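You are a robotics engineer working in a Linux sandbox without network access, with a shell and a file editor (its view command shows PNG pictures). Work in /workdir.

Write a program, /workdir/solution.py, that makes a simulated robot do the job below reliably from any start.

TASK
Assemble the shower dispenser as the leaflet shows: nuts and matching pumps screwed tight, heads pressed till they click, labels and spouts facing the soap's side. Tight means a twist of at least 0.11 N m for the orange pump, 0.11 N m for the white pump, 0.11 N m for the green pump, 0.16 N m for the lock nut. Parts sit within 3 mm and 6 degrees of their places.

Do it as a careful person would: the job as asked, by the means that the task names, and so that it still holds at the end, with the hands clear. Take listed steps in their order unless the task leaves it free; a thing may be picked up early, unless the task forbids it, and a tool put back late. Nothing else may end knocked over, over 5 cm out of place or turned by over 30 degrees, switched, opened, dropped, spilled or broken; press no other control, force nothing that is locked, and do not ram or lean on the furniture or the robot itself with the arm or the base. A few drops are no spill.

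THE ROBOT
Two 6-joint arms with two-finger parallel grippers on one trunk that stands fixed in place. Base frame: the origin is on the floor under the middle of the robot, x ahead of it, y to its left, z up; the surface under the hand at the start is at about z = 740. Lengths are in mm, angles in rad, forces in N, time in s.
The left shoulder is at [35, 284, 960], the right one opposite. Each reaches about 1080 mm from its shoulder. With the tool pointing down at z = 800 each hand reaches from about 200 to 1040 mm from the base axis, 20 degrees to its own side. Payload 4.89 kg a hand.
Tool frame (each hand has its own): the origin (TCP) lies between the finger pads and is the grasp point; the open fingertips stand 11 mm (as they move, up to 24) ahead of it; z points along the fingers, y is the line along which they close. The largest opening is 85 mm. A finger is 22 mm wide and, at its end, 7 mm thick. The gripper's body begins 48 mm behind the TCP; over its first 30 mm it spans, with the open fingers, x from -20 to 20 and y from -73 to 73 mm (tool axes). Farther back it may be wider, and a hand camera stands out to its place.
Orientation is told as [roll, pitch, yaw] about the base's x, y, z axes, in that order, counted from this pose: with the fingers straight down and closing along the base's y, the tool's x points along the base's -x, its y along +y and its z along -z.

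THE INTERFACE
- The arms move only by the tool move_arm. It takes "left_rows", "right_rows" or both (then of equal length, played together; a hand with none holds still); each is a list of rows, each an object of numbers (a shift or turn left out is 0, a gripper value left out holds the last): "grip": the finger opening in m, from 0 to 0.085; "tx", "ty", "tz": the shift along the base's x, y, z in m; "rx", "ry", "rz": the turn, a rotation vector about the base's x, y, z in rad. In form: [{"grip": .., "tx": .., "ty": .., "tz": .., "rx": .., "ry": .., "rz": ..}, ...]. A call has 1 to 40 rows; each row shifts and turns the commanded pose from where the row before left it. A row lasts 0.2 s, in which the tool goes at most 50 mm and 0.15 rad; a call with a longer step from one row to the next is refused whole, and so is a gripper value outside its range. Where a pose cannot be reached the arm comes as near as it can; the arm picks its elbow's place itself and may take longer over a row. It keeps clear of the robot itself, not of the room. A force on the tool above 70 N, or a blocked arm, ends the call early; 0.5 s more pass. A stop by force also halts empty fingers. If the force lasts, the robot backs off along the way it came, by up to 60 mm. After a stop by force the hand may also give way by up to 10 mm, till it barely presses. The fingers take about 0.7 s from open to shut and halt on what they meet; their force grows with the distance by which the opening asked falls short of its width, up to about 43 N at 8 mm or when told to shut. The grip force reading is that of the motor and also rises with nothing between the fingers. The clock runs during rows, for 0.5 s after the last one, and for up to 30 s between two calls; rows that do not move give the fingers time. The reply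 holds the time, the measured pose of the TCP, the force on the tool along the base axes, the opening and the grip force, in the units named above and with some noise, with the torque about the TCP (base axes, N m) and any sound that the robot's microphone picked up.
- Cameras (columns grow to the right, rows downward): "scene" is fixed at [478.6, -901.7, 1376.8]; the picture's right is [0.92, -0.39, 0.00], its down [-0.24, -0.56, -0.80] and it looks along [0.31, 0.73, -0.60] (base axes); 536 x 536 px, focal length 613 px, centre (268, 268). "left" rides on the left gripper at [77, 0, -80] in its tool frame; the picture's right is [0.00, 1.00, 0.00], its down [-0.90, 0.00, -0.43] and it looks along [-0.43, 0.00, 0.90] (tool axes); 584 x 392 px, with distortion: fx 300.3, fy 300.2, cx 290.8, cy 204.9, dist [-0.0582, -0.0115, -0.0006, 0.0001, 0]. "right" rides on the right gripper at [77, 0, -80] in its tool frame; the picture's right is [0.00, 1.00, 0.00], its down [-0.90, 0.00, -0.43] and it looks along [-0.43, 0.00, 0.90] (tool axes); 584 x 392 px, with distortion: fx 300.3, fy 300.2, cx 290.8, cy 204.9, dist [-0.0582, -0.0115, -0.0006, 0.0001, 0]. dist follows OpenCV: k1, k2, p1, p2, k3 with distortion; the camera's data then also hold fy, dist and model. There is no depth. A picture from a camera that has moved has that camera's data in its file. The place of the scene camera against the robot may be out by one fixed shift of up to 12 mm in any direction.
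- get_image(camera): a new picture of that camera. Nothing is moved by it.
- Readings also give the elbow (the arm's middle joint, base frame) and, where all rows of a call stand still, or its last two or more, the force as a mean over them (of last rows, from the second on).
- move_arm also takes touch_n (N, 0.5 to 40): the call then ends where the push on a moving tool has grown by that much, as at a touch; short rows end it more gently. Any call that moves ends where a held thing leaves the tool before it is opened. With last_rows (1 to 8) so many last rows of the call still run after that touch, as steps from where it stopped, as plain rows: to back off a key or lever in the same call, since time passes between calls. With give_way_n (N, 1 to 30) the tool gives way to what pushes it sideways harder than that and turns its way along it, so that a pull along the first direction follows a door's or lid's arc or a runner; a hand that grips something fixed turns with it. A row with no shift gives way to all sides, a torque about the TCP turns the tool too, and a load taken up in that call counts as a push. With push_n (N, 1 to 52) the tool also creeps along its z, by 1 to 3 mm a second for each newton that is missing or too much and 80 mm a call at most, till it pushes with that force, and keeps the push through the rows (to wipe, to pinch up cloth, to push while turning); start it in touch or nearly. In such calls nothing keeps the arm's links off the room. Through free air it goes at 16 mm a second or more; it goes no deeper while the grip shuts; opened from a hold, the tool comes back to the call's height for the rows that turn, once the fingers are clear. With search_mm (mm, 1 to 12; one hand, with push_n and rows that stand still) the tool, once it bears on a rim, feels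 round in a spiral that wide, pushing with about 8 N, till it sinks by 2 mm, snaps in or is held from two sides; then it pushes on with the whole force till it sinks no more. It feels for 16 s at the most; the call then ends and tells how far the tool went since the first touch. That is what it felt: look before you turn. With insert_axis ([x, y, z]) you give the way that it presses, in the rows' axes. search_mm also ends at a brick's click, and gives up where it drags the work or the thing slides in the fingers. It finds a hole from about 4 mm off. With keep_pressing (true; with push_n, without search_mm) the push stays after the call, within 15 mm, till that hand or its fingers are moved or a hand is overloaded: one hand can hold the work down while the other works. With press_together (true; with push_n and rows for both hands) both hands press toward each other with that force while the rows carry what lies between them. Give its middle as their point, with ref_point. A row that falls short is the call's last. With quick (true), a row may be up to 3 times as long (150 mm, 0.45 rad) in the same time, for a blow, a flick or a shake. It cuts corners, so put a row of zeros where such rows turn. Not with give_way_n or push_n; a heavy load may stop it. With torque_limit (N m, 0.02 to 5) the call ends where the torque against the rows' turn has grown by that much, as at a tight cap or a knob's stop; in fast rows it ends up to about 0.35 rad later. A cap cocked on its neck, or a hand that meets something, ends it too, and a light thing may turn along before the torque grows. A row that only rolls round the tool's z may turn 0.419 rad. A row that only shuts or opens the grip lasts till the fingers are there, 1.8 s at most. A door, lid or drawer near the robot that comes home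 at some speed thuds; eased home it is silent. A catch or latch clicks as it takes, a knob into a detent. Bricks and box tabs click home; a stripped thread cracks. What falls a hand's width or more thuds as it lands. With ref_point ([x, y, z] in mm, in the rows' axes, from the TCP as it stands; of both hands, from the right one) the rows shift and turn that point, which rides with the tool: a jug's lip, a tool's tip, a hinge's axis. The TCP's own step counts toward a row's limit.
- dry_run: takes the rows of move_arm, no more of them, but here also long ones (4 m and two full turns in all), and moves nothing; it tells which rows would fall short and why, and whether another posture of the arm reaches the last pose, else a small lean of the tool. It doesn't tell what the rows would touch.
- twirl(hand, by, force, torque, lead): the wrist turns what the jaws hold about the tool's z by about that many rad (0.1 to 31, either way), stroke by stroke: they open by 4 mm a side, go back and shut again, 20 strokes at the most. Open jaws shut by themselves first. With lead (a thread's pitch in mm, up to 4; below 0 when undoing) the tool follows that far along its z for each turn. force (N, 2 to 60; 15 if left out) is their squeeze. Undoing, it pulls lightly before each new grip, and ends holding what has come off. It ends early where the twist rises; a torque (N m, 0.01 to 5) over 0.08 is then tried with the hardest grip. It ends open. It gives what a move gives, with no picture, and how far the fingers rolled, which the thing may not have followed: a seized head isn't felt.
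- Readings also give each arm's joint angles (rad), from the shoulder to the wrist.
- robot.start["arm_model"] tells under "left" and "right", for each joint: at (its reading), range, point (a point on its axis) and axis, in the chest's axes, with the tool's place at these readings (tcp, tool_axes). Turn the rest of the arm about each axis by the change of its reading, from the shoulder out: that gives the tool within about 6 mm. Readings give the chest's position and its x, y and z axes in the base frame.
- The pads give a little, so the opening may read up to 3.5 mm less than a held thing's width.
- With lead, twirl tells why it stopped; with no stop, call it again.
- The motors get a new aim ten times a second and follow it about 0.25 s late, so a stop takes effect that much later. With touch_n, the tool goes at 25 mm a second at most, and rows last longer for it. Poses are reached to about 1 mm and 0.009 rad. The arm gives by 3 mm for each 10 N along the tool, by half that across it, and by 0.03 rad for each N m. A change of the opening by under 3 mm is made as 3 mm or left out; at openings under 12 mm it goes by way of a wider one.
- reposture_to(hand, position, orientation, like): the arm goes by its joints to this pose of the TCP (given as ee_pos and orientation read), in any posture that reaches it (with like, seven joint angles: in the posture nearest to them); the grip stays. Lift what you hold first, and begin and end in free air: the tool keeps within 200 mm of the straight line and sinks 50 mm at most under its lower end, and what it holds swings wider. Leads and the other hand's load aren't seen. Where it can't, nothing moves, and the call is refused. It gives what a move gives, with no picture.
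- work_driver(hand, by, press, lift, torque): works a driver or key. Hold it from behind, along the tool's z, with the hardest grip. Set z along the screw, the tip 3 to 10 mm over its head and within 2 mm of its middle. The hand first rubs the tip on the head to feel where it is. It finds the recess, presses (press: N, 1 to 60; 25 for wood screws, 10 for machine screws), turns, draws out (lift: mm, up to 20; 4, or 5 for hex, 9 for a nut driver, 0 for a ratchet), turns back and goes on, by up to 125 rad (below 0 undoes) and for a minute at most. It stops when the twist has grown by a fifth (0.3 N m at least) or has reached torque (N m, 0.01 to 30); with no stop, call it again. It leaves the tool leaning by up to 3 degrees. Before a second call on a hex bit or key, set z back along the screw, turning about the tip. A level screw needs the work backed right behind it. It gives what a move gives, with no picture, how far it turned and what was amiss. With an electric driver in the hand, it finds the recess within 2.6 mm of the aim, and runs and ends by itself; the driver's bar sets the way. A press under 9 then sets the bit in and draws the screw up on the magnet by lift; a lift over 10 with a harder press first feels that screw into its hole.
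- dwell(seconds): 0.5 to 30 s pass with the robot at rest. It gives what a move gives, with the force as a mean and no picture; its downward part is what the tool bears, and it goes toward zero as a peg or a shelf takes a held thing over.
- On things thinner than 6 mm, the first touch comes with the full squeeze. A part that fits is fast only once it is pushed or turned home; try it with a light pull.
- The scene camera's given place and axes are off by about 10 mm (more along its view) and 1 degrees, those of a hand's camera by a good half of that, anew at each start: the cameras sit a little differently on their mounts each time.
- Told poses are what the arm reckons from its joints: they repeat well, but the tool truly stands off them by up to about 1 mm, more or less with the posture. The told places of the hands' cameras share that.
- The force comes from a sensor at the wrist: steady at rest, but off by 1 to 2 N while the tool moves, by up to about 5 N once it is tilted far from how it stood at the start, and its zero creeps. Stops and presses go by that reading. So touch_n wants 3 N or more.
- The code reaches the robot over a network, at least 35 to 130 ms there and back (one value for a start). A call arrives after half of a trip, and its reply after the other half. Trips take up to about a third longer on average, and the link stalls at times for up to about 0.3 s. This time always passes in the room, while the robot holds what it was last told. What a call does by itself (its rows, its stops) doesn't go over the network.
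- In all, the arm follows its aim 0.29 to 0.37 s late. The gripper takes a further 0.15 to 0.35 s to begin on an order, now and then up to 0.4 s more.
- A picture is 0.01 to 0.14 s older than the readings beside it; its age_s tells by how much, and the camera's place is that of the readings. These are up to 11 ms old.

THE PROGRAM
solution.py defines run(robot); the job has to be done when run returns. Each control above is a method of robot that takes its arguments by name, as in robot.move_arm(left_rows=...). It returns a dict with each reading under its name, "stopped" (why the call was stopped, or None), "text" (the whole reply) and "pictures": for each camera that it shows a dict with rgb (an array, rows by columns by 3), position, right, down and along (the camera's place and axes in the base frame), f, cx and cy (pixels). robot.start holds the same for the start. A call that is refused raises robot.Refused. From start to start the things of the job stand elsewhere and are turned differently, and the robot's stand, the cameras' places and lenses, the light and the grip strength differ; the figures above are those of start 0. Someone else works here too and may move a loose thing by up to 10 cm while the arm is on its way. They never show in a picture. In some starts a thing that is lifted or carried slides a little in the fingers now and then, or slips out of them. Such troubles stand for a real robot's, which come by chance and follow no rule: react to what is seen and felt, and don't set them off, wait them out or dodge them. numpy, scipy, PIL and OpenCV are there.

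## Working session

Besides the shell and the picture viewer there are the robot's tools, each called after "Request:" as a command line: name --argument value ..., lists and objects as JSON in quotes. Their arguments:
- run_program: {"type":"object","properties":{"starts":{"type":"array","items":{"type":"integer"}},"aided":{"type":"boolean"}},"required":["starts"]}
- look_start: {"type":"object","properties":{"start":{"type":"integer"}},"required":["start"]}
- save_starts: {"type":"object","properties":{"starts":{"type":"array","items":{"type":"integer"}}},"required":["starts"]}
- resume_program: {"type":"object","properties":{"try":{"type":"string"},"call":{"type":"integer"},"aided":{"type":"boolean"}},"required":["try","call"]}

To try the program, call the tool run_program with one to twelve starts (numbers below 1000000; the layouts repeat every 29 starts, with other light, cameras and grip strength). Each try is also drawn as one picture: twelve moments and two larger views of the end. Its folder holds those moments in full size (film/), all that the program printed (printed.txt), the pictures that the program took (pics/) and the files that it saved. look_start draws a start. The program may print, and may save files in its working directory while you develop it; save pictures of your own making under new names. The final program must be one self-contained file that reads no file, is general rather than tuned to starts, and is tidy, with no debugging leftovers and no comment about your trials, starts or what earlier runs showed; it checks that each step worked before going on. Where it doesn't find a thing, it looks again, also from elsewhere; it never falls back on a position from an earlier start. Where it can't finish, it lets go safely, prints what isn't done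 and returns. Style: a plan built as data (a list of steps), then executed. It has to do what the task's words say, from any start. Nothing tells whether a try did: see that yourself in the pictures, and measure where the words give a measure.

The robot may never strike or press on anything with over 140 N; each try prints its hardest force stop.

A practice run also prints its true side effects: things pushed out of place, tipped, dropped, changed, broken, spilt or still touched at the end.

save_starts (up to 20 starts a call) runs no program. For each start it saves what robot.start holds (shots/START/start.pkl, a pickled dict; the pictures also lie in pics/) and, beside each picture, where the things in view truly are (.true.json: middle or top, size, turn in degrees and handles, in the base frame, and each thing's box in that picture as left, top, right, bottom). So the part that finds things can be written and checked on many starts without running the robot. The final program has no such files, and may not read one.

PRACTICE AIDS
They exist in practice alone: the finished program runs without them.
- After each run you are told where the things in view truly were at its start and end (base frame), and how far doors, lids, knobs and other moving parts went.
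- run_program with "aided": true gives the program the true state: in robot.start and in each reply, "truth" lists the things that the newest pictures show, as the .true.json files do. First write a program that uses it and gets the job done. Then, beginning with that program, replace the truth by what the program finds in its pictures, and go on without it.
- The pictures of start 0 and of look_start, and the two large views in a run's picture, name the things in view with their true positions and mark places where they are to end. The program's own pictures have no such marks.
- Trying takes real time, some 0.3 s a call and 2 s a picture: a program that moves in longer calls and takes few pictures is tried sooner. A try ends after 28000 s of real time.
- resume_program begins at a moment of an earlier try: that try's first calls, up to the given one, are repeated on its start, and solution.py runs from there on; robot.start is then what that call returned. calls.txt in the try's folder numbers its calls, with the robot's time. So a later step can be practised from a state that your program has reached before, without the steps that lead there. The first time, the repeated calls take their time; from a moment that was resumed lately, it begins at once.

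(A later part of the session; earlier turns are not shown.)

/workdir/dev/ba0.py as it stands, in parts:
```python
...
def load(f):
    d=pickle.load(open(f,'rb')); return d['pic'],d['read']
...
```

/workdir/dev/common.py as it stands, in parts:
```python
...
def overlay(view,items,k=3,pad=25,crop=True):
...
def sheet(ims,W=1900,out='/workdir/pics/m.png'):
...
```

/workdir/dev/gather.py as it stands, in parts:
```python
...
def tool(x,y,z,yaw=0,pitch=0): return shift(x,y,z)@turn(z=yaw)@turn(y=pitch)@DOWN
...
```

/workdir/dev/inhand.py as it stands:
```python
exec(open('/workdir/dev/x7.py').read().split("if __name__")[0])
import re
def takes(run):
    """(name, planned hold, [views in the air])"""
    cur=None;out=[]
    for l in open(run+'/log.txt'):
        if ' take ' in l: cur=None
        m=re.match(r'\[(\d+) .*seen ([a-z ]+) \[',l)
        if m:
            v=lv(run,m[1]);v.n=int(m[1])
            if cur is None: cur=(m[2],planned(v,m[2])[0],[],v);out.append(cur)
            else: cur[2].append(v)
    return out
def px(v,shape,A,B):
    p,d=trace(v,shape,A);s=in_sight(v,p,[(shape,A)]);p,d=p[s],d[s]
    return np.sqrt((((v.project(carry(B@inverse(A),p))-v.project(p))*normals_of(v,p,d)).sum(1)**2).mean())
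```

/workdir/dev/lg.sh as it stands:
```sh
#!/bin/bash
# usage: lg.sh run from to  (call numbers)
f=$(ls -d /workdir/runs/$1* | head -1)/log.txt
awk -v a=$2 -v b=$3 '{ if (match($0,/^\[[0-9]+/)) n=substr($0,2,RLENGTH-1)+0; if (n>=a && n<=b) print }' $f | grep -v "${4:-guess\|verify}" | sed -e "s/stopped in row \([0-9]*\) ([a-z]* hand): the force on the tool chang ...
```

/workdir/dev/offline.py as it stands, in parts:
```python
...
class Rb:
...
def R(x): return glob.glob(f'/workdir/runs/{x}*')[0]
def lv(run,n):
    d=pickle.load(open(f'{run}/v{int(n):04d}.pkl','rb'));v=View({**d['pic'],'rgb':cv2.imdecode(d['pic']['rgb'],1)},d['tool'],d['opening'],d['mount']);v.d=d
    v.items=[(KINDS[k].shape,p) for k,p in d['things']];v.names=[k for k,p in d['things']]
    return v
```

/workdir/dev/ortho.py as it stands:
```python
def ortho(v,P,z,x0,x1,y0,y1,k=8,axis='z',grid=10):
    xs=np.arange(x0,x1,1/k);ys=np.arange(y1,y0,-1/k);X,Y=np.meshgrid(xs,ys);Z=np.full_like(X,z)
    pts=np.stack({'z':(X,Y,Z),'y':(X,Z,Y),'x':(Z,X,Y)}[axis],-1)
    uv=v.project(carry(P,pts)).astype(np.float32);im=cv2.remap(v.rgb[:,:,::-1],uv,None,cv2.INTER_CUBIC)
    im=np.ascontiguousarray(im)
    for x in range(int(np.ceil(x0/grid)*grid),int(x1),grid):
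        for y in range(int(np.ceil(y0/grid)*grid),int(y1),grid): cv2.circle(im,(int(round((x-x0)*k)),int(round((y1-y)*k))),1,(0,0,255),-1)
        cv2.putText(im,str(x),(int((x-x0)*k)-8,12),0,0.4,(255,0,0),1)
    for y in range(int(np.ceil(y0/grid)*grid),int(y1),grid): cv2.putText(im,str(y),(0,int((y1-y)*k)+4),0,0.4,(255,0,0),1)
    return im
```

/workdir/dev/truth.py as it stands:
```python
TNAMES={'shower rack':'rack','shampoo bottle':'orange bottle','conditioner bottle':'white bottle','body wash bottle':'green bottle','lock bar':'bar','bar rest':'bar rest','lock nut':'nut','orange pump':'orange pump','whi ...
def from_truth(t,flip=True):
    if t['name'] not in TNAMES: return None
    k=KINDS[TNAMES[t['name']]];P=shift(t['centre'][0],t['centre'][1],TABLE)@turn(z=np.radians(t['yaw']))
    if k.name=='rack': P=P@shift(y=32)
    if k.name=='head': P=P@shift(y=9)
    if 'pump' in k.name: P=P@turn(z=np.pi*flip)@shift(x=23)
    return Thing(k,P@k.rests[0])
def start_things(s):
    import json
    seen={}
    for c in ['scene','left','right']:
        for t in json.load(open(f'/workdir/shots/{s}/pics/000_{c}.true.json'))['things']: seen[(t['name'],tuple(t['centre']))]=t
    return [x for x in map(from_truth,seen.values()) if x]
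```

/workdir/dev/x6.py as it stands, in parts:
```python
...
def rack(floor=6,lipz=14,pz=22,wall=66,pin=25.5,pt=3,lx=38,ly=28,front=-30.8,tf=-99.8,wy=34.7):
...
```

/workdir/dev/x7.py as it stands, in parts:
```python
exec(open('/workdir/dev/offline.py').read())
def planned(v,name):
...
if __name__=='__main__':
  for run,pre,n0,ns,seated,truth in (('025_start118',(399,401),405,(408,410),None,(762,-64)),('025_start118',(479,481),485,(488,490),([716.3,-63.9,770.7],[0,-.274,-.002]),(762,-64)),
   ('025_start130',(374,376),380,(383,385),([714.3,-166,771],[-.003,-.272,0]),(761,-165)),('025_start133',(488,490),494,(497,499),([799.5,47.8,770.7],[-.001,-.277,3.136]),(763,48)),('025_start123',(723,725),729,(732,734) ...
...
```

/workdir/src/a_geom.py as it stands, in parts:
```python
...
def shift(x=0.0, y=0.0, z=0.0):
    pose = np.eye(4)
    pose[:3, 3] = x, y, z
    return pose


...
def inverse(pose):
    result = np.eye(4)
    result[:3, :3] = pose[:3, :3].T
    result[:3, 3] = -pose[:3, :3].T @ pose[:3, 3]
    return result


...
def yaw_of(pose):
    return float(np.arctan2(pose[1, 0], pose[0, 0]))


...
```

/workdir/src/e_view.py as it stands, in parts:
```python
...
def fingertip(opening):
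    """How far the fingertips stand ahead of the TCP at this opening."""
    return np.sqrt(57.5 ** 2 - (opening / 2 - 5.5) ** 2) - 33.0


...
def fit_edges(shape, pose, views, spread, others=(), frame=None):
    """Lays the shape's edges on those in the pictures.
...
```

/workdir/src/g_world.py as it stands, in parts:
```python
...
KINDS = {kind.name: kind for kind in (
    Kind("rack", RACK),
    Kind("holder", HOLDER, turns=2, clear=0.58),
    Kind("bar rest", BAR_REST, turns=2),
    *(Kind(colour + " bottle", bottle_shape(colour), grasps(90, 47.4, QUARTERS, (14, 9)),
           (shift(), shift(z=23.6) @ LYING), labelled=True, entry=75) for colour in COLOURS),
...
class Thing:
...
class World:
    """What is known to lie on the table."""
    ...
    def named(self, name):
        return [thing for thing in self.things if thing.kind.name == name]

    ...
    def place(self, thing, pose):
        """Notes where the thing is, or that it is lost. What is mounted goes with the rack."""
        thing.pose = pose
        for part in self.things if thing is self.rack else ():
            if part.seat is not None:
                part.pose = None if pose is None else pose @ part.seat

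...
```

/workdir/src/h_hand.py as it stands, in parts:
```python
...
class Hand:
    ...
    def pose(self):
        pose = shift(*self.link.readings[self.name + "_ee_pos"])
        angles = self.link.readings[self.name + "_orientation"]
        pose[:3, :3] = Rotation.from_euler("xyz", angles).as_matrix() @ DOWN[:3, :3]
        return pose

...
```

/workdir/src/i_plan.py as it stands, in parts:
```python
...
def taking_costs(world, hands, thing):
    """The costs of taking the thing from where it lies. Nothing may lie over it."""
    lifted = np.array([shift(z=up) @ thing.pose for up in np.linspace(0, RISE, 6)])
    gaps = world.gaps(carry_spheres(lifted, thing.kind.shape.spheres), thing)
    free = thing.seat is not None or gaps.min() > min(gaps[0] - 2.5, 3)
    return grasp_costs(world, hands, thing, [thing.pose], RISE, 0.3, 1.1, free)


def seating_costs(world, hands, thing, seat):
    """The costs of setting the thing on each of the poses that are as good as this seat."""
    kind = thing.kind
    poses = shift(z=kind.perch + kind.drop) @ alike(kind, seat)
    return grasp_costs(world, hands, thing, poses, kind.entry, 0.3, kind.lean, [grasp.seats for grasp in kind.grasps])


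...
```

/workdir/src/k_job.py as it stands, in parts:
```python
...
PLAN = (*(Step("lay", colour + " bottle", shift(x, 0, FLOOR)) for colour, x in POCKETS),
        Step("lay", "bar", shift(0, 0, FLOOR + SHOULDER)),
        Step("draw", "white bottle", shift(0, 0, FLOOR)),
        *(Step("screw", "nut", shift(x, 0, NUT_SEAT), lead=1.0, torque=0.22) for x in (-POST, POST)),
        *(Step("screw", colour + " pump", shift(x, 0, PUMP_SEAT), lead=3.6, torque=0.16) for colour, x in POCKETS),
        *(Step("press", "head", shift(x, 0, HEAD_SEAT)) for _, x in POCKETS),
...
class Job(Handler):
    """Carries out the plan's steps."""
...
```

View /workdir/pics/m.png

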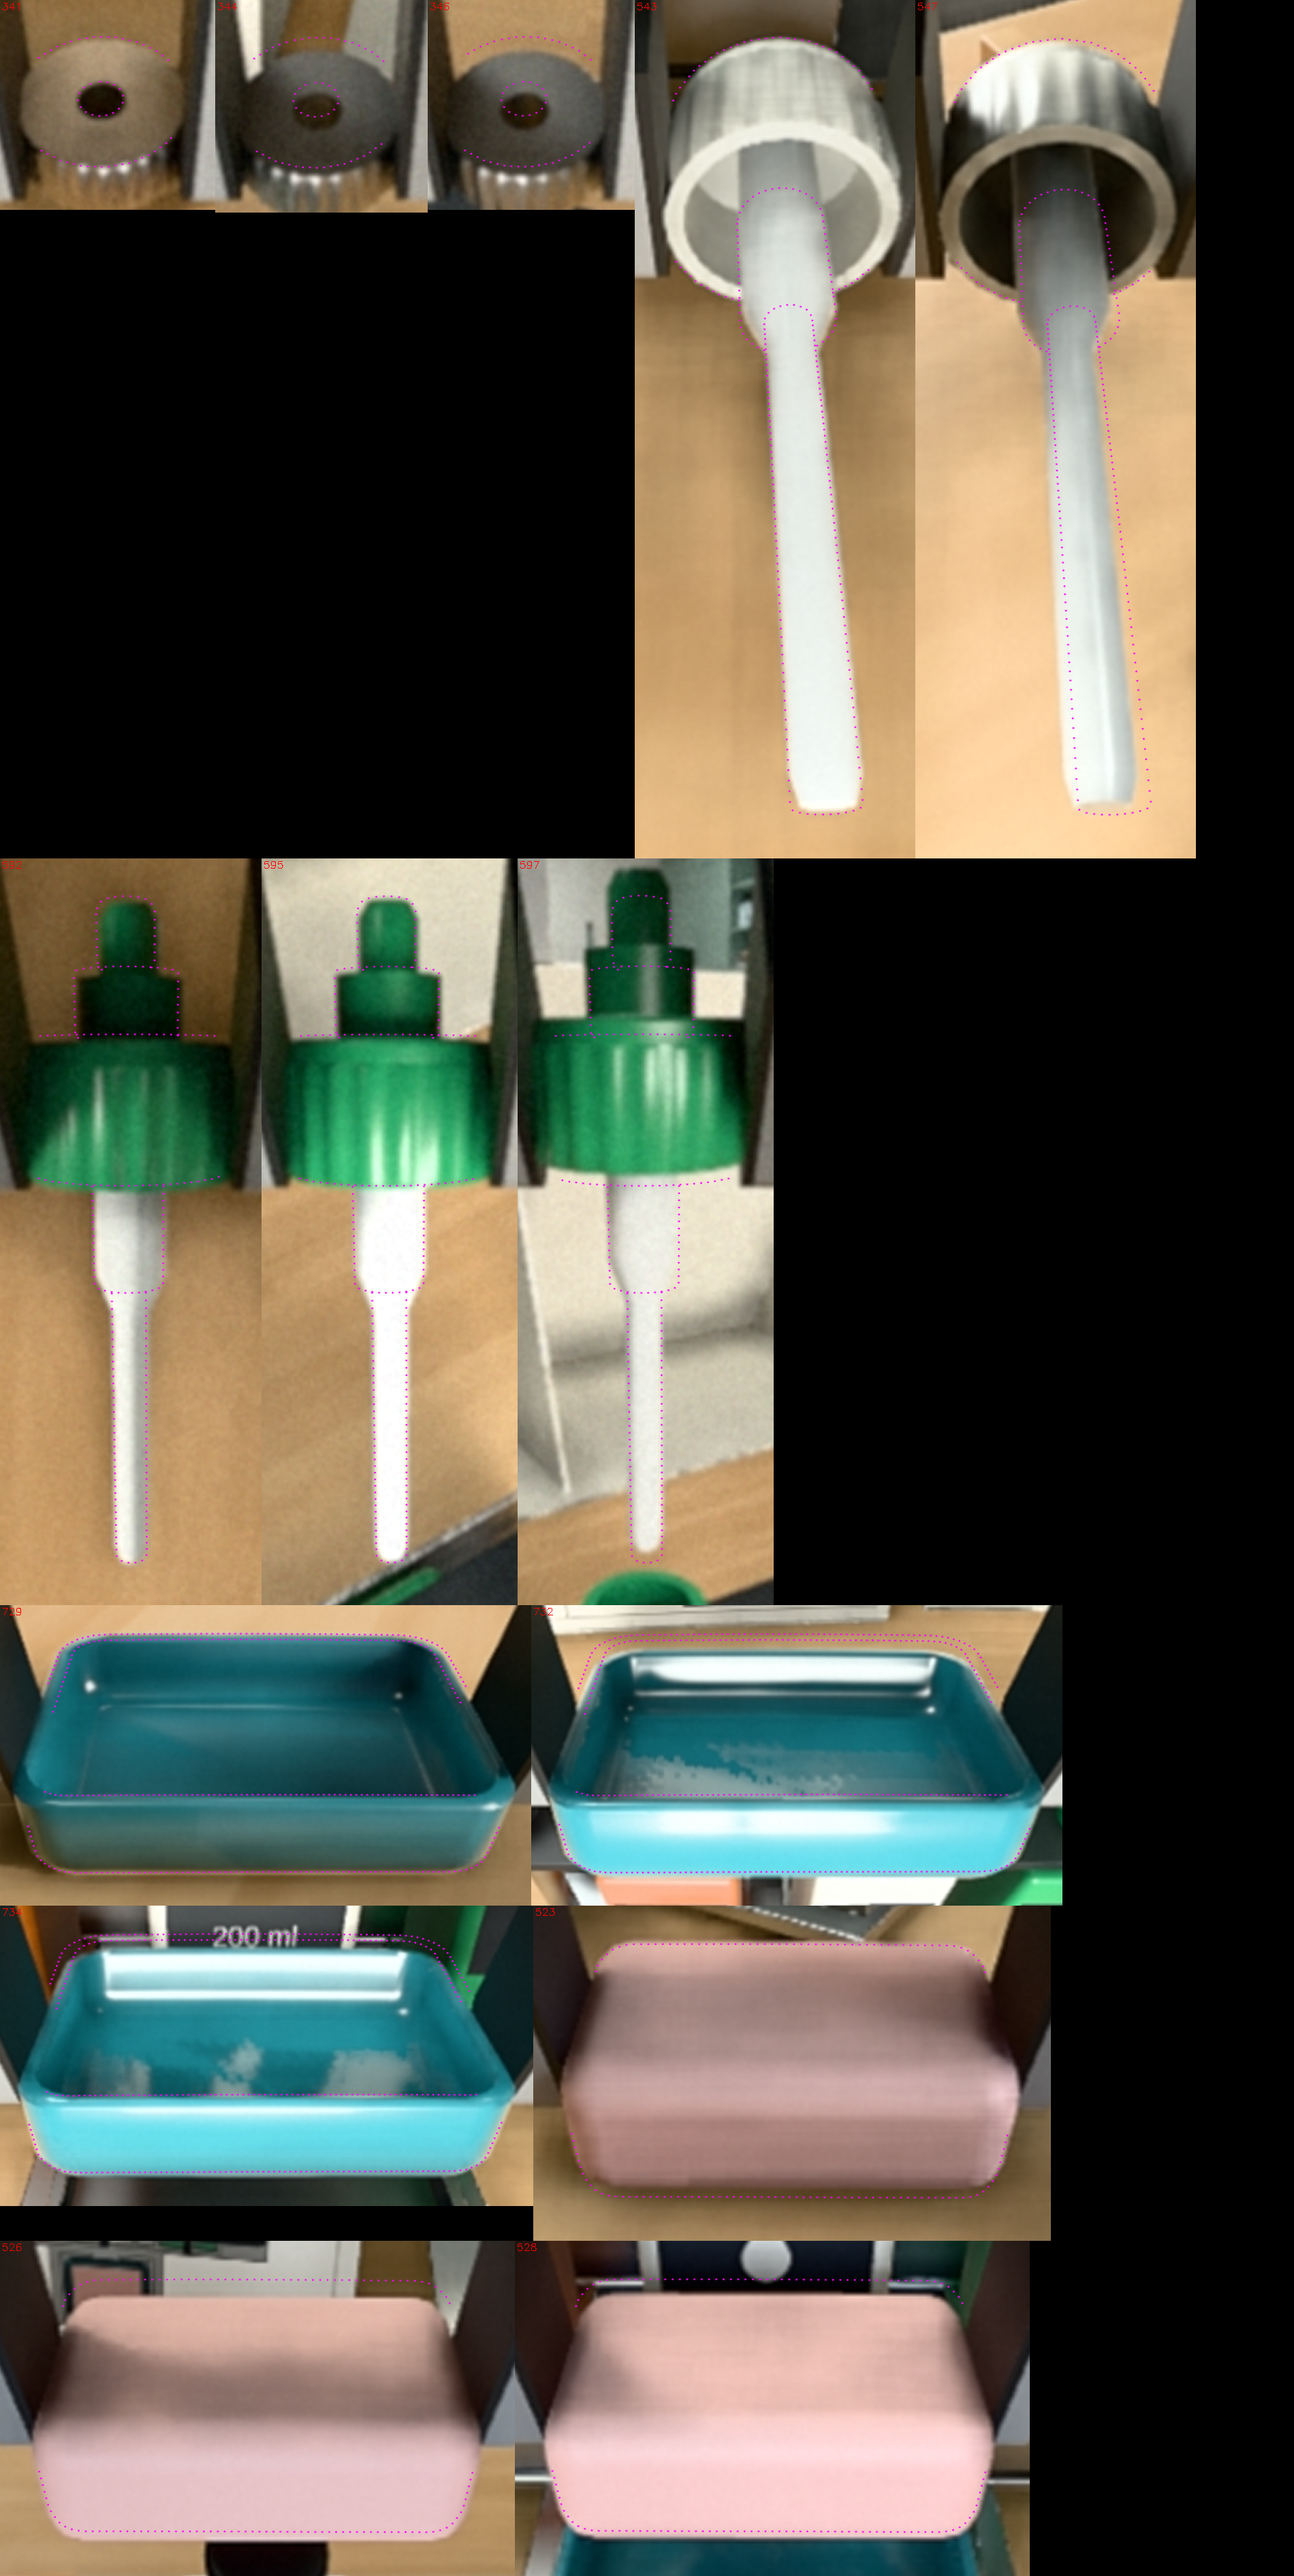

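```bash
cd /workdir && export OMP_NUM_THREADS=1 OPENBLAS_NUM_THREADS=1; head -c 600 $(ls shots/0/pics/*.true.json | head -1); echo; cat > dev/x8.py <<'EOF'
exec(open('/workdir/dev/inhand.py').read())
rows={}
def fit(k,v,H):
    frame=v.tool@shift(z=fingertip(v.opening)-6)
    Q,s=fit_edges(k.shape,v.tool@H,[v],(2,0.3,2,0.005,0.05,k.swivel),(),frame);return inverse(v.tool)@Q,s
for run in sorted(glob.glob('/workdir/runs/025*')):
    for name,H,vs,v0 in takes(run):
        k=KINDS[name];F,s0=fit(k,v0,H)
        for v in vs:
            Q,s=fit(k,v,F);fr=shift(z=fingertip(v.opening)-6)
            D=inverse(fr)@Q@inverse(F)@fr
            rows.setdefault(name.split()[-1],[]).append((int(run[-3:]),v.n,px(v,k.shape,v.tool@F,v.tool@Q),s,s0,D[0,3],D[2,3],D[0,2]*57.3))
for k,r in rows.items():
    r=np.array(r);print(k,len(r),'px',np.sort(r[:,2])[::-1].round(1));print(r[r[:,2]>1.4])
EOF
time python dev/x8.py
```

```text
{"time_s": 0.0, "things": [{"name": "shower rack", "centre": [781.0, -106.0, 803.0], "size": [280.0, 136.0, 126.0], "yaw": -82.0, "tilt": 0, "foot_top_z": [740.0, 866.0], "box": [12, 198, 209, 313]}, {"name": "shampoo bottle", "centre": [741.0, -596.0, 803.0], "size": [48.0, 48.0, 126.0], "yaw": 176.0, "tilt": 0, "foot_top_z": [740.0, 866.0]}, {"name": "conditioner bottle", "centre": [841.0, -534.0, 803.0], "size": [48.0, 48.0, 126.0], "yaw": 175.0, "tilt": 0, "foot_top_z": [740.0, 866.0]}, {"name": "body wash bottle", "centre": [792.0, -391.0, 803.0], "size": [48.0, 48.0, 126.0], "yaw": -164.
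bottle 15 px [2.6 1.8 1.7 1.4 1.4 1.2 1.1 1.  0.7 0.6 0.6 0.6 0.4 0.4 0.4]
[[118.    65.     1.41   0.89   0.79  -0.99  -0.04  -0.12]
 [118.    83.     1.41   0.88   0.92  -0.28  -0.78  -0.35]
 [123.    62.     1.7    0.83   0.82   0.76  -0.55   0.96]
 [133.    81.     1.79   0.88   0.91   0.36   0.71   0.06]
 [133.    83.     2.63   0.89   0.91   0.01   1.47  -0.06]]
bar 8 px [1.5 1.5 1.3 1.1 0.8 0.7 0.4 0.3]
[[123.   122.     1.5    0.86   0.92  -0.44   0.12   0.04]
 [133.   122.     1.45   0.83   0.91  -0.76   0.33   0.13]]
nut 17 px [3.3 3.  1.  1.  0.9 0.6 0.6 0.6 0.4 0.4 0.4 0.4 0.4 0.3 0.2 0.2 0.1]
[[123.   344.     2.95   0.81   0.98   0.62   1.13   1.06]
 [123.   346.     3.35   1.     0.98   0.71   1.29   1.1 ]]
pump 30 px [5.1 3.  1.5 1.5 1.4 1.4 1.4 1.3 1.2 1.2 1.1 1.1 1.1 1.  0.9 0.9 0.8 0.8 0.8 0.8 0.7 0.6 0.6 0.6 0.5 0.5 0.5 0.5 0.3 0.3]
[[118.   190.     1.48   0.86   0.79   0.21  -1.06   0.05]
 [118.   224.     1.42   0.87   0.86  -0.64   0.15  -0.34]
 [123.   513.     1.42   0.7    0.74  -0.35   1.25   2.08]
 [123.   547.     2.99   0.85   0.84  -0.45   0.71   0.4 ]
 [123.   597.     5.12   0.8    0.91  -0.49  -4.08  -3.81]
 [133.   207.     1.46   0.79   0.9   -0.11  -0.19   4.27]]
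head 30 px [2.6 1.9 1.6 1.4 1.2 1.1 1.  0.9 0.9 0.8 0.8 0.8 0.8 0.7 0.7 0.6 0.6 0.6 0.6 0.6 0.5 0.5 0.5 0.4 0.4 0.4 0.4 0.3 0.2 0.1]
[[123.   627.     1.95   0.75   0.97  -0.02  -1.28  -0.16]
 [123.   629.     2.61   0.71   0.97  -0.5   -1.25  -0.26]
 [133.   477.     1.6    0.68   0.79   0.51   0.43  -1.16]]
dish 12 px [9.3 4.6 3.9 1.9 1.6 1.5 1.3 1.1 1.  0.9 0.6 0.4]
[[118.   408.     1.95   0.71   0.75   0.57   0.21   1.22]
 [118.   410.     1.57   0.91   0.75   1.29  -0.94   1.33]
 [118.   490.     1.52   0.9    0.68   1.11  -1.95  -0.34]
 [123.   732.     4.65   0.8    0.78   1.29  -0.31   3.66]
 [123.   734.     3.91   0.86   0.78   1.54  -0.85   3.23]
 [123.   807.     9.3    0.75   0.74   1.36   3.57  -8.84]]
soap 8 px [6.6 5.6 1.  0.6 0.6 0.5 0.5 0.5]
[[118.   526.     6.56   1.     0.97   1.63   2.62   0.14]
 [118.   528.     5.64   0.98   0.97   1.61   1.95   0.18]]
real	0m5.973s
user	0m5.680s
sys	0m0.147s
```

```bash
cd /workdir && export OMP_NUM_THREADS=1 OPENBLAS_NUM_THREADS=1; for s in 123 133 118 130; do echo $s; grep -A12 "take .* pump.*754" runs/025_start$s/log.txt | grep "take\|measure .* pump\|feel stop\|Mishap" | sed -e "s/stopped in row \([0-9]*\) ([a-z]* hand): the force on the tool change.\?.\?/touch\1/; s/  */ /g"| cut -c1-130; done; dev/lg.sh 025_start123 500 505; cat > dev/x9.py <<'EOF'
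exec(open('/workdir/dev/offline.py').read())
ims=[]
for r,ns,found in (('123',(369,376,378),(829.9,120.4)),('123',(441,447,449),None),('133',(326,333,335),(649.8,-61.2))):
    run=R('025_start'+r)
    for n in ns:
        v=lv(run,n)
        if n==ns[0]: print('tool z',v.tool[:3,2],'pump axis',v.items[-1][1][:3,2],'at',v.items[-1][1][:3,3],'found',found)
        im=np.ascontiguousarray(overlay(v,v.items,1,crop=False));cv2.putText(im,str(n),(2,14),0,.5,(0,0,255),1);ims.append(im)
sheet(ims)
EOF
python dev/x9.py
```

```text
123
[358 1086s] take orange pump right tilts 0.28 0.28 width 17.8 to [809. 109. 754.]
[362 1095s] measure orange pump 2 [ 0.33 -0.68 -0.07] [ 0.01 -0.01 0.01] 0.92
[371 1115s] feel touch8[ 0.46 -0.47 1.72] [-0.1 0.1 0.7]
[373 1118s] take orange pump left tilts 0.79 0.79 width 28.4 to [846. -42. 866.]
[378 1138s] measure orange pump 2 [ 4.86 2.54 -0.05] [0.01 0.01 0.01] 0.14
Mishap: the orange pump is not where it was
[430 1237s] take orange pump left tilts 0.14 0.14 width 17.8 to [829. 69. 754.]
[434 1250s] measure orange pump 2 [-0.45 0.06 -1.04] [0. 0. 0.01] 0.91
[443 1265s] feel touch8 [-0.21 0.39 3.14] [ 0.5 -0.1 0.6]
[445 1268s] take orange pump left tilts 0.79 0.79 width 28.4 to [846. -42. 866.]
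[449 1278s] measure orange pump 2 [-0.32 -3.08 -0.6 ] [0. 0.01 0.02] 0.21
Mishap: the orange pump is not where it was
[534 1545s] take white pump left tilts 0.25 0.26 width 28.4 to [809. 109. 754.]
[539 1566s] measure white pump 2 [ 0.83 -0.72 0.55] [ 0. 0. -0.01] 0.89
[549 1588s] feel touch8 [-0.06 0.2 3.73] [ 0.5 -0.6 2.5]
[551 1591s] take white pump right tilts 0.79 0.79 width 28.4 to [ 843. -112. 866.]
[556 1612s] measure white pump 2 [-2.92 -2.82 -0.51] [-0. -0. 0.] 0.83
133
[314 1266s] take green pump right tilts 0.14 0.14 width 17.8 to [629. -51. 754.]
[319 1288s] measure green pump 2 [0.28 0.41 0.22] [-0.02 -0.02 -0. ] 0.87
[328 1308s] feel touch8[-0.25 0.09 3.84] [-0.3 0.6 2.1]
[330 1311s] take green pump left tilts 0.79 0.79 width 28.4 to [731. 121. 866.]
[335 1331s] measure green pump 2 [ 4.13 -0.44 1.05] [-0. 0. -0.05] 0.35
Mishap: the green pump is not where it was
118
[246 1053s] take green pump right tilts 0.14 0.14 width 17.8 to [683. 33. 754.]
[251 1072s] measure green pump 2 [-1.15 -1.02 -2.04] [-0.03 0. 0.01] 0.93
[261 1095s] feel touch8[0.26 0.7 3.68] [-0.3 -0.2 -0.1]
[263 1098s] take green pump right tilts 0.26 1.31 width 28.4 to [ 795. -136. 866.]
[267 1108s] measure green pump 2 [ 1.33 0.67 -0.96] [ 0.02 -0.01 -0.01] 0.88
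130
[207 866s] take white pump right tilts 0.25 0.26 width 10 to [670. -34. 754.]
[211 877s] measure white pump 2 [ 0.34 0.3 -0.77] [-0. 0.01 0. ] 0.84
[220 897s] feel touch8[-0.1 0.22 1.96] [-0.3 -0.7 0.8]
[222 901s] take white pump right tilts 0.79 0.79 width 28.4 to [ 793. -165. 866.]
[226 910s] measure white pump 2 [-0.63 0.33 0.91] [ 0.01 -0. 0. ] 0.87
[501 1378s] found orange pump (([828.6, 48.2, 754.9]), -1)
[501 1378s] take orange pump right tilts 0.54 1.05 width 28.4 to [846. -41. 866.]
tool z [ 0.24  0.14 -0.96] pump axis [-0.5   0.86 -0.  ] at [808.94 108.98 779.24] found (829.9, 120.4)
tool z [ 0.   -0.14 -0.99] pump axis [-1.  0. -0.] at [828.56  69.36 778.94] found None
tool z [ 0.12 -0.07 -0.99] pump axis [-0.5  -0.87 -0.  ] at [629.19 -50.27 778.63] found (649.8, -61.2)
```

View /workdir/pics/m.png

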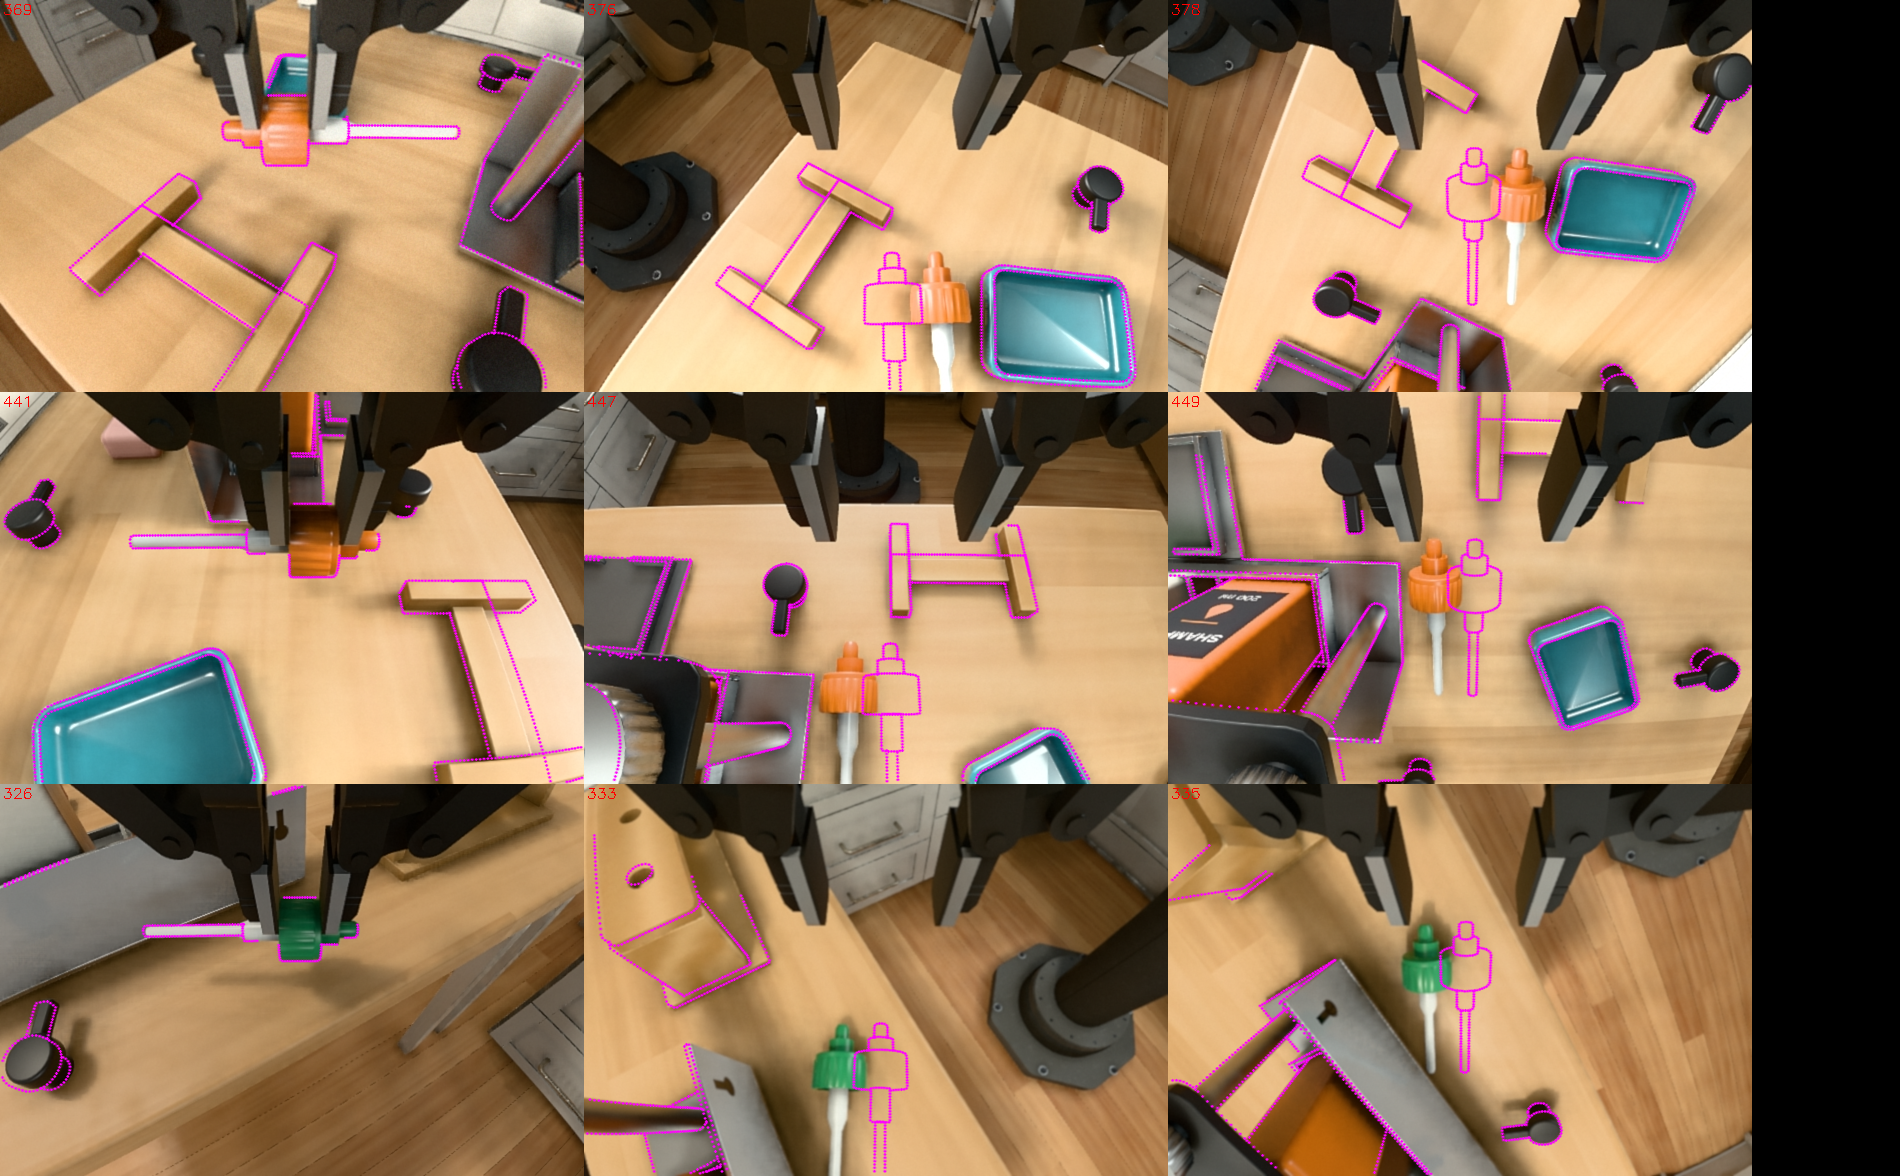

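```bash
cd /workdir && export OMP_NUM_THREADS=1 OPENBLAS_NUM_THREADS=1; cat dev/dry.py; cat dev/all.sh; cat >> dev/offline.py <<'EOF'
def state(run,n):
    st=pickle.load(open(f'{R(run)}/s{n:04d}.pkl','rb'));rb=Rb();rb.start['arm_model']=st['model'];J=Job(rb)
    J.world=World([Thing(KINDS[k],p,s) for k,p,s in st['things']],st['table'],st['wall'],st['side']);return J
EOF
cat > dev/x9.py <<'EOF'
exec(open('/workdir/dev/offline.py').read())
J=state('025_start133',508);W=J.world;soap=W.named('soap')[0];seat=PLAN[-1].seat;goal=W.rack.pose@seat
print(W.rack.pose[:3,3],[(t.kind.name,t.seat[:3,3].round(1),np.degrees(yaw_of(t.seat)).round(1)) for t in W.things if t.seat is not None])
for nm,c in (('seat',seating_costs(W,J.hands,soap,goal)),('take',taking_costs(W,J.hands,soap))):
    print(nm,np.isfinite(c).sum(),np.isfinite(c).sum((0,2)),c.min())
for dx in (-3,-2,-1,0,1,2):
    W.place(W.rack,shift(dx,0,0)@(goal@inverse(seat)));c=seating_costs(W,J.hands,soap,W.rack.pose@seat);print(dx,np.isfinite(c).sum((0,2)),c.min())
EOF
python dev/x9.py; dev/lg.sh 025_start133 120 135
```

```text
exec(open('/workdir/dev/offline.py').read())
LOG=[]
def note(*w):
    if os.environ.get('V'): print(*w)
    if w[0]=='take': LOG.append(f"{w[1].replace('orange','o').replace('white','w').replace('green','g').replace(' bottle','B').replace(' pump','P')}:{w[2][0]}")
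    if w[0]=='pull' and w[1]: LOG.append(f'PULL{w[1]}')
def setpose(h,P):
    h.link.readings[h.name+'_ee_pos']=P[:3,3].copy();h.link.readings[h.name+'_orientation']=Rotation.from_matrix(P[:3,:3]@DOWN[:3,:3].T).as_euler('xyz')
def rows(self,rows,**o):
    for r in rows:
        assert np.linalg.norm([r.get(k,0) for k in('tx','ty','tz')])<0.05 and np.linalg.norm([r.get(k,0) for k in('rx','ry','rz')])<0.15,r
        if 'grip' in r: self.link.readings[self.name+'_gripper_width']=r['grip']*1000+(10 if len(rows)==1 and sys._getframe(2).f_code.co_name=='close_in' else 0)
    if not self.arm.joints(self.aim)[1][0]: LOG.append('UNREACH')
    setpose(self,self.aim);return {'stopped':None,'heard':'snap'}
Hand.rows=rows
Hand.look=lambda s:None
Load.seen=lambda s,v,g:g
Lookout.measure=lambda *a:None
fit_edges=lambda s,p,*a:(p,1.0)
label_evidence=lambda *a:np.ones(4)
def twirl(self,*a):
    P=[self.aim@turn(z=t) for t in np.arange(0,6.28,0.2)];th=[t for t in job.world.placed() if t.seat is not None or t is job.world.rack]
    g=job.world.gaps(self.spheres(P,self.opening+8)[0],*th).min()
    if g<10: LOG.append(f'TWIRL{g:.0f}')
    return "torque"
Hand.twirl=twirl
_la=Lookout.look_at
def la(s,*a):
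    r=_la(s,*a)
    if not r: LOG.append('NOVIEW')
    return r
Lookout.look_at=la
for r in sys.argv[1:]:
    t0=time.time();run_=R(r);n=int(run_.split('start')[-1])%29;job=Job(Rb(n));job.world=saved_world(run_);LOG.clear()
    try:
        job.make_room();LOG.append('|')
        for step in PLAN: getattr(job,step.action)(step)
        for h in job.hands: job.park(h)
    except Failed as f:
        LOG.append(f'FAILED {f}')
        if os.environ.get('V'): raise
    print(n,f'{time.time()-t0:.0f}s',' '.join(LOG),flush=True)
#!/bin/bash
# usage: all.sh script ; runs it on all survey folders, two at a time
export OMP_NUM_THREADS=1 OPENBLAS_NUM_THREADS=1; cd /workdir
L=($(ls runs | grep -E '^0(19|20|21)_' | sort -t t -k3 -n))
python $1 ${L[@]:0:15} > /tmp/a.txt 2>&1 & python $1 ${L[@]:15} > /tmp/b.txt 2>&1; wait; cat /tmp/a.txt /tmp/b.txt
[731.77  48.81 740.  ] [('bar', array([ -1. ,  -1.3, 104.8]), np.float64(-0.2)), ('orange bottle', array([-71.2,  -0.7,   6.2]), np.float64(0.6)), ('green bottle', array([71.6, -0.4,  6.1]), np.float64(0.3)), ('white bottle', array([-0.2, -1.1,  6.3]), np.float64(0.2)), ('dish', array([ -0.6, -65.1,   5.7]), np.float64(179.9)), ('head', array([-72.7,  -0.8, 142.4]), np.float64(0.0)), ('head', array([ -0.2,  -0.4, 142.1]), np.float64(-1.5)), ('head', array([ 72.3,  -2.1, 144.6]), np.float64(0.7)), ('orange pump', array([-72.4,  -0.2, 124.9]), np.float64(-150.0)), ('green pump', array([ 71.5,  -0.2, 124.9]), np.float64(-90.0)), ('nut', array([-125.9,   -0.3,  111.3]), np.float64(-60.0)), ('nut', array([125.4,  -0.4, 110.5]), np.float64(-60.0)), ('white pump', array([ -0.1,  -0.3, 125.2]), np.float64(-75.0))]
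seat 0 [0 0] inf
take 17 [15  2] 0.0984130656195045
-3 [2 0] 1.2197938138579483
-2 [2 0] 1.2198113095333438
-1 [0 0] inf
0 [0 0] inf
1 [0 0] inf
2 [0 0] inf
[122 306s] seen bar [-0.74 -0.24 0.33] [ 0. 0. -0.] 0.83
[124 310s] seen bar [-0.01 -0.29 -0.15] [ 0. 0. -0.] 0.93
[124 310s] measure rack 2 [-1.16 1.52 0. ] [0. 0. 0.01] 0.64
[126 314s] feel touch8 [-0.09 0.1 27.6 ] [ 0.2 0.6 -1.2]
[126 314s] lowered [-0.12 0.19 24.6 ]
[127 330s] move_arm {'push_n': 8, 'search_mm': 3, 'insert_axis': [0, 0, -1]} -> [752.5, 47.6, 867.7] [0.0, 0.002, -1.577] 40.0 {'stopped': 'stopped in row 3 (left hand): 
[127 330s] search [[-0.4, -1.5, -1.5]] it sank and bears again, or is held from [-0.8 0.7 1.7]
[128 331s] feel None [0. 0. 0.8] [0. 0.6 2.6]
[128 331s] lowered [ 0.18 -1.81 -2.2 ]
[133 339s] measure rack 2 [-1.23 0.08 0. ] [ 0. 0. -0.01] 0.75
[133 339s] inspect bar 2 [-0.98 -1.35 -1.22] [ 0. -0.01 -0. ] 0.87
[133 339s] ===== draw draw the white bottle at x = 0 mm of the rack
[133 339s] pull 28
```

```bash
cd /workdir && grep -h "verify" runs/025*/log.txt | sed 's/.*verify //' | awk '{n=$1; if ($2!~/^\[/) n=n"_"$2; s[n]=s[n]" "$NF} END{for(k in s) print k, s[k]}'; grep -h "measure" runs/025*/log.txt | sed 's/.*measure //' | awk '{n=$1; if ($2!~/^[0-9]/) n=n"_"$2; if(!(n in m)||$NF<m[n]) m[n]=$NF; if ($NF<0.66) s[n]=s[n]" "$NF} END{for(k in m) print k, m[k], s[k]}';  grep -h "inspect" runs/025*/log.txt | sed 's/.*inspect //; s/  */ /g' | sort | cut -c1-80 | awk '{printf "%s | ", $0; if (NR%2==0) print ""}'
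```

```text
dish  0.74 0.67 0.85 0.81 0.72 0.66 0.53
nut  0.94 0.98 0.0
white_pump  0.88 0.89 0.85 0.88
orange_pump  0.85 0.87 0.12 0.32
green_pump  0.87 0.86 0.9 0.86 0.1 0.25
holder  0.66 0.65 0.67 0.72 0.66 0.71 0.67 0.56 0.68
head  0.95 0.99 0.91 0.95 0.98 0.93 0.96 0.95 0.93 0.96 0.96 0.9 0.94 0.94 0.88 0.94 0.93 0.89
rack  0.84 0.78 0.81 0.82 0.8 0.82 0.71 0.74 0.71
soap  0.69 0.73 0.89 0.91 0.74 0.92 0.8 0.87 0.8
[388 one'} 
dish 0.6  0.6
Mishap:_stopped one 
[65 one'} 
[493 one'} 
nut 0.96 
orange_bottle 0.75 
green_bottle 0.9 
white_pump 0.83 
orange_pump 0.14  0.14 0.21
green_pump 0.03  0.03 0.35
[170 one'} 
[502 one'} 
[127 one'} 
[154 one'} 
head 0.79 
rack 0.51  0.65 0.64 0.64 0.64 0.51
[349 one'} 
soap 0.65  0.65
bar 0.84 
white_bottle 0.71 
bar 2 [ 1.02 -0.51 0.12] [-0. 0.02 -0. ] 0.93 | bar 2 [-0.06 0.11 -0.49] [0. 0.01 0.01] 0.91 | 
bar 2 [-0.57 1.23 -1.42] [0. 0.01 0. ] 0.89 | bar 2 [-0.98 -1.35 -1.22] [ 0. -0.01 -0. ] 0.87 | 
dish 2 [ 0.59 0.16 -0.55] [0. 0.01 0. ] 0.76 | dish 2 [-0.29 1.72 5.02] [ 0. -0.01 -0.02] 0.74 | 
dish 2 [-0.62 0.9 -0.31] [ 0. -0.01 -0. ] 0.95 | dish 2 [-0.75 -2.12 0.44] [-0. 0. -0.] 0.86 | 
green bottle 1 [-0.44 -0.35 0.14] [-0. 0. 0.01] 0.93 | green bottle 2 [-0.13 -0.16 -0.46] [ 0. 0. -0.] 0.91 | 
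green bottle 2 [-0.2 -0.26 -1.06] [ 0.01 0. -0. ] 0.87 | green bottle 2 [-0.33 0.08 0.38] [ 0. 0. -0.01] 0.82 | 
green pump 2 [ 0.17 0.1 -1.2 ] [0. 0. 0.] 0.89 | green pump 2 [ 0.32 -0.02 -0.56] [0. 0. 0.] 0.88 | 
green pump 2 [-0.29 0.77 -1.51] [ 0. -0. 0.] 0.83 | green pump 2 [-0.53 -0.23 -1.6 ] [ 0. -0. -0.] 0.77 | 
head 2 [ 0.01 -0.29 0.34] [-0. 0. -0.02] 0.85 | head 2 [ 0.21 0.39 -0.64] [-0. 0. -0.] 0.86 | 
head 2 [ 0.25 -2.1 0.91] [-0. 0. 0.01] 0.8 | head 2 [ 0.27 -0.72 1.15] [-0. 0. 0.01] 0.9 | 
head 2 [ 0.49 -0.18 -0.06] [-0. 0. -0.01] 0.9 | head 2 [ 0.76 -0.05 -1.13] [ 0. -0. -0.06] 0.8 | 
head 2 [-0.13 1.53 -1.03] [-0. 0. -0.01] 0.84 | head 2 [-0.14 0.35 -1.48] [-0. 0. 0.01] 0.88 | 
head 2 [-0.24 -0.37 -1.59] [-0. 0. -0.03] 0.83 | head 2 [-0.32 0.85 -0.39] [-0. 0. 0.01] 0.87 | 
head 2 [-0.46 0.8 -0.71] [ 0. 0. -0.02] 0.89 | head 2 [-0.7 -0.8 -1.32] [0. 0. 0.] 0.88 | 
nut 2 [ 0.05 -0.13 2. ] [0. 0. 0.] 0.89 | nut 2 [ 0.14 -0.25 0.25] [-0. 0. 0.] 0.98 | 
nut 2 [ 0.16 0.68 -0.44] [-0. 0. 0.] 0.94 | nut 2 [ 0.31 0.4 -0.03] [ 0. -0. -0.] 0.94 | 
nut 2 [-0.03 -0.95 1.76] [ 0. -0. -0.] 0.87 | nut 2 [-0.27 0.31 0.1 ] [ 0. -0. 0.] 0.76 | 
nut 2 [-0.64 -0.42 -0.46] [ 0. -0. 0.] 0.93 | nut 2 [0.49 0.07 0.68] [ 0. -0. 0.] 0.98 | 
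orange bottle 2 [ 0.54 0.01 -0.83] [ 0. 0.01 -0. ] 0.9 | orange bottle 2 [ 0.79 -0.68 0.15] [ 0. -0. 0.01] 0.93 | 
orange bottle 2 [-0.45 -0.19 -0.72] [0. 0. 0.] 0.91 | orange bottle 2 [1. 1.09 0.23] [-0. -0. -0.01] 0.85 | 
orange pump 2 [ 0.21 -0.33 -0.22] [ 0. -0. 0.] 0.85 | orange pump 2 [ 0.27 0.13 -0.44] [ 0. 0. -0.] 0.89 | 
orange pump 2 [ 0.57 0.67 -1.72] [-0. 0. 0.] 0.87 | orange pump 2 [-0.37 -0.25 -1.58] [-0. -0. 0.] 0.79 | 
soap 2 [ 0.07 -0.21 1.43] [ 0. -0. -0.] 1.0 | soap 2 [-0.82 -0.81 0.69] [-0. -0. 0.] 1.0 | 
soap 2 [1.24 0.46 0.98] [-0. -0. 0.01] 1.0 | white bottle 2 [-0.06 -0.55 -0.82] [0. 0.01 0. ] 0.86 | 
white bottle 2 [-0.22 -1.07 0.29] [ 0. -0. 0.] 0.88 | white bottle 2 [-0.28 -0.65 0.59] [0. 0. 0.] 0.9 | 
white bottle 2 [-0.66 -0.96 -0.29] [ 0. 0. -0.01] 0.91 | white pump 2 [ 0.04 0.05 -0.67] [-0. 0. -0.] 0.81 | 
white pump 2 [ 0.05 -0.14 0.09] [0. 0. 0.] 0.85 | white pump 2 [ 0.17 0.17 -0.37] [ 0. 0. -0.] 0.8 | 
white pump 2 [-0.06 -0.26 -1.27] [-0. -0. -0.] 0.79 | 
```

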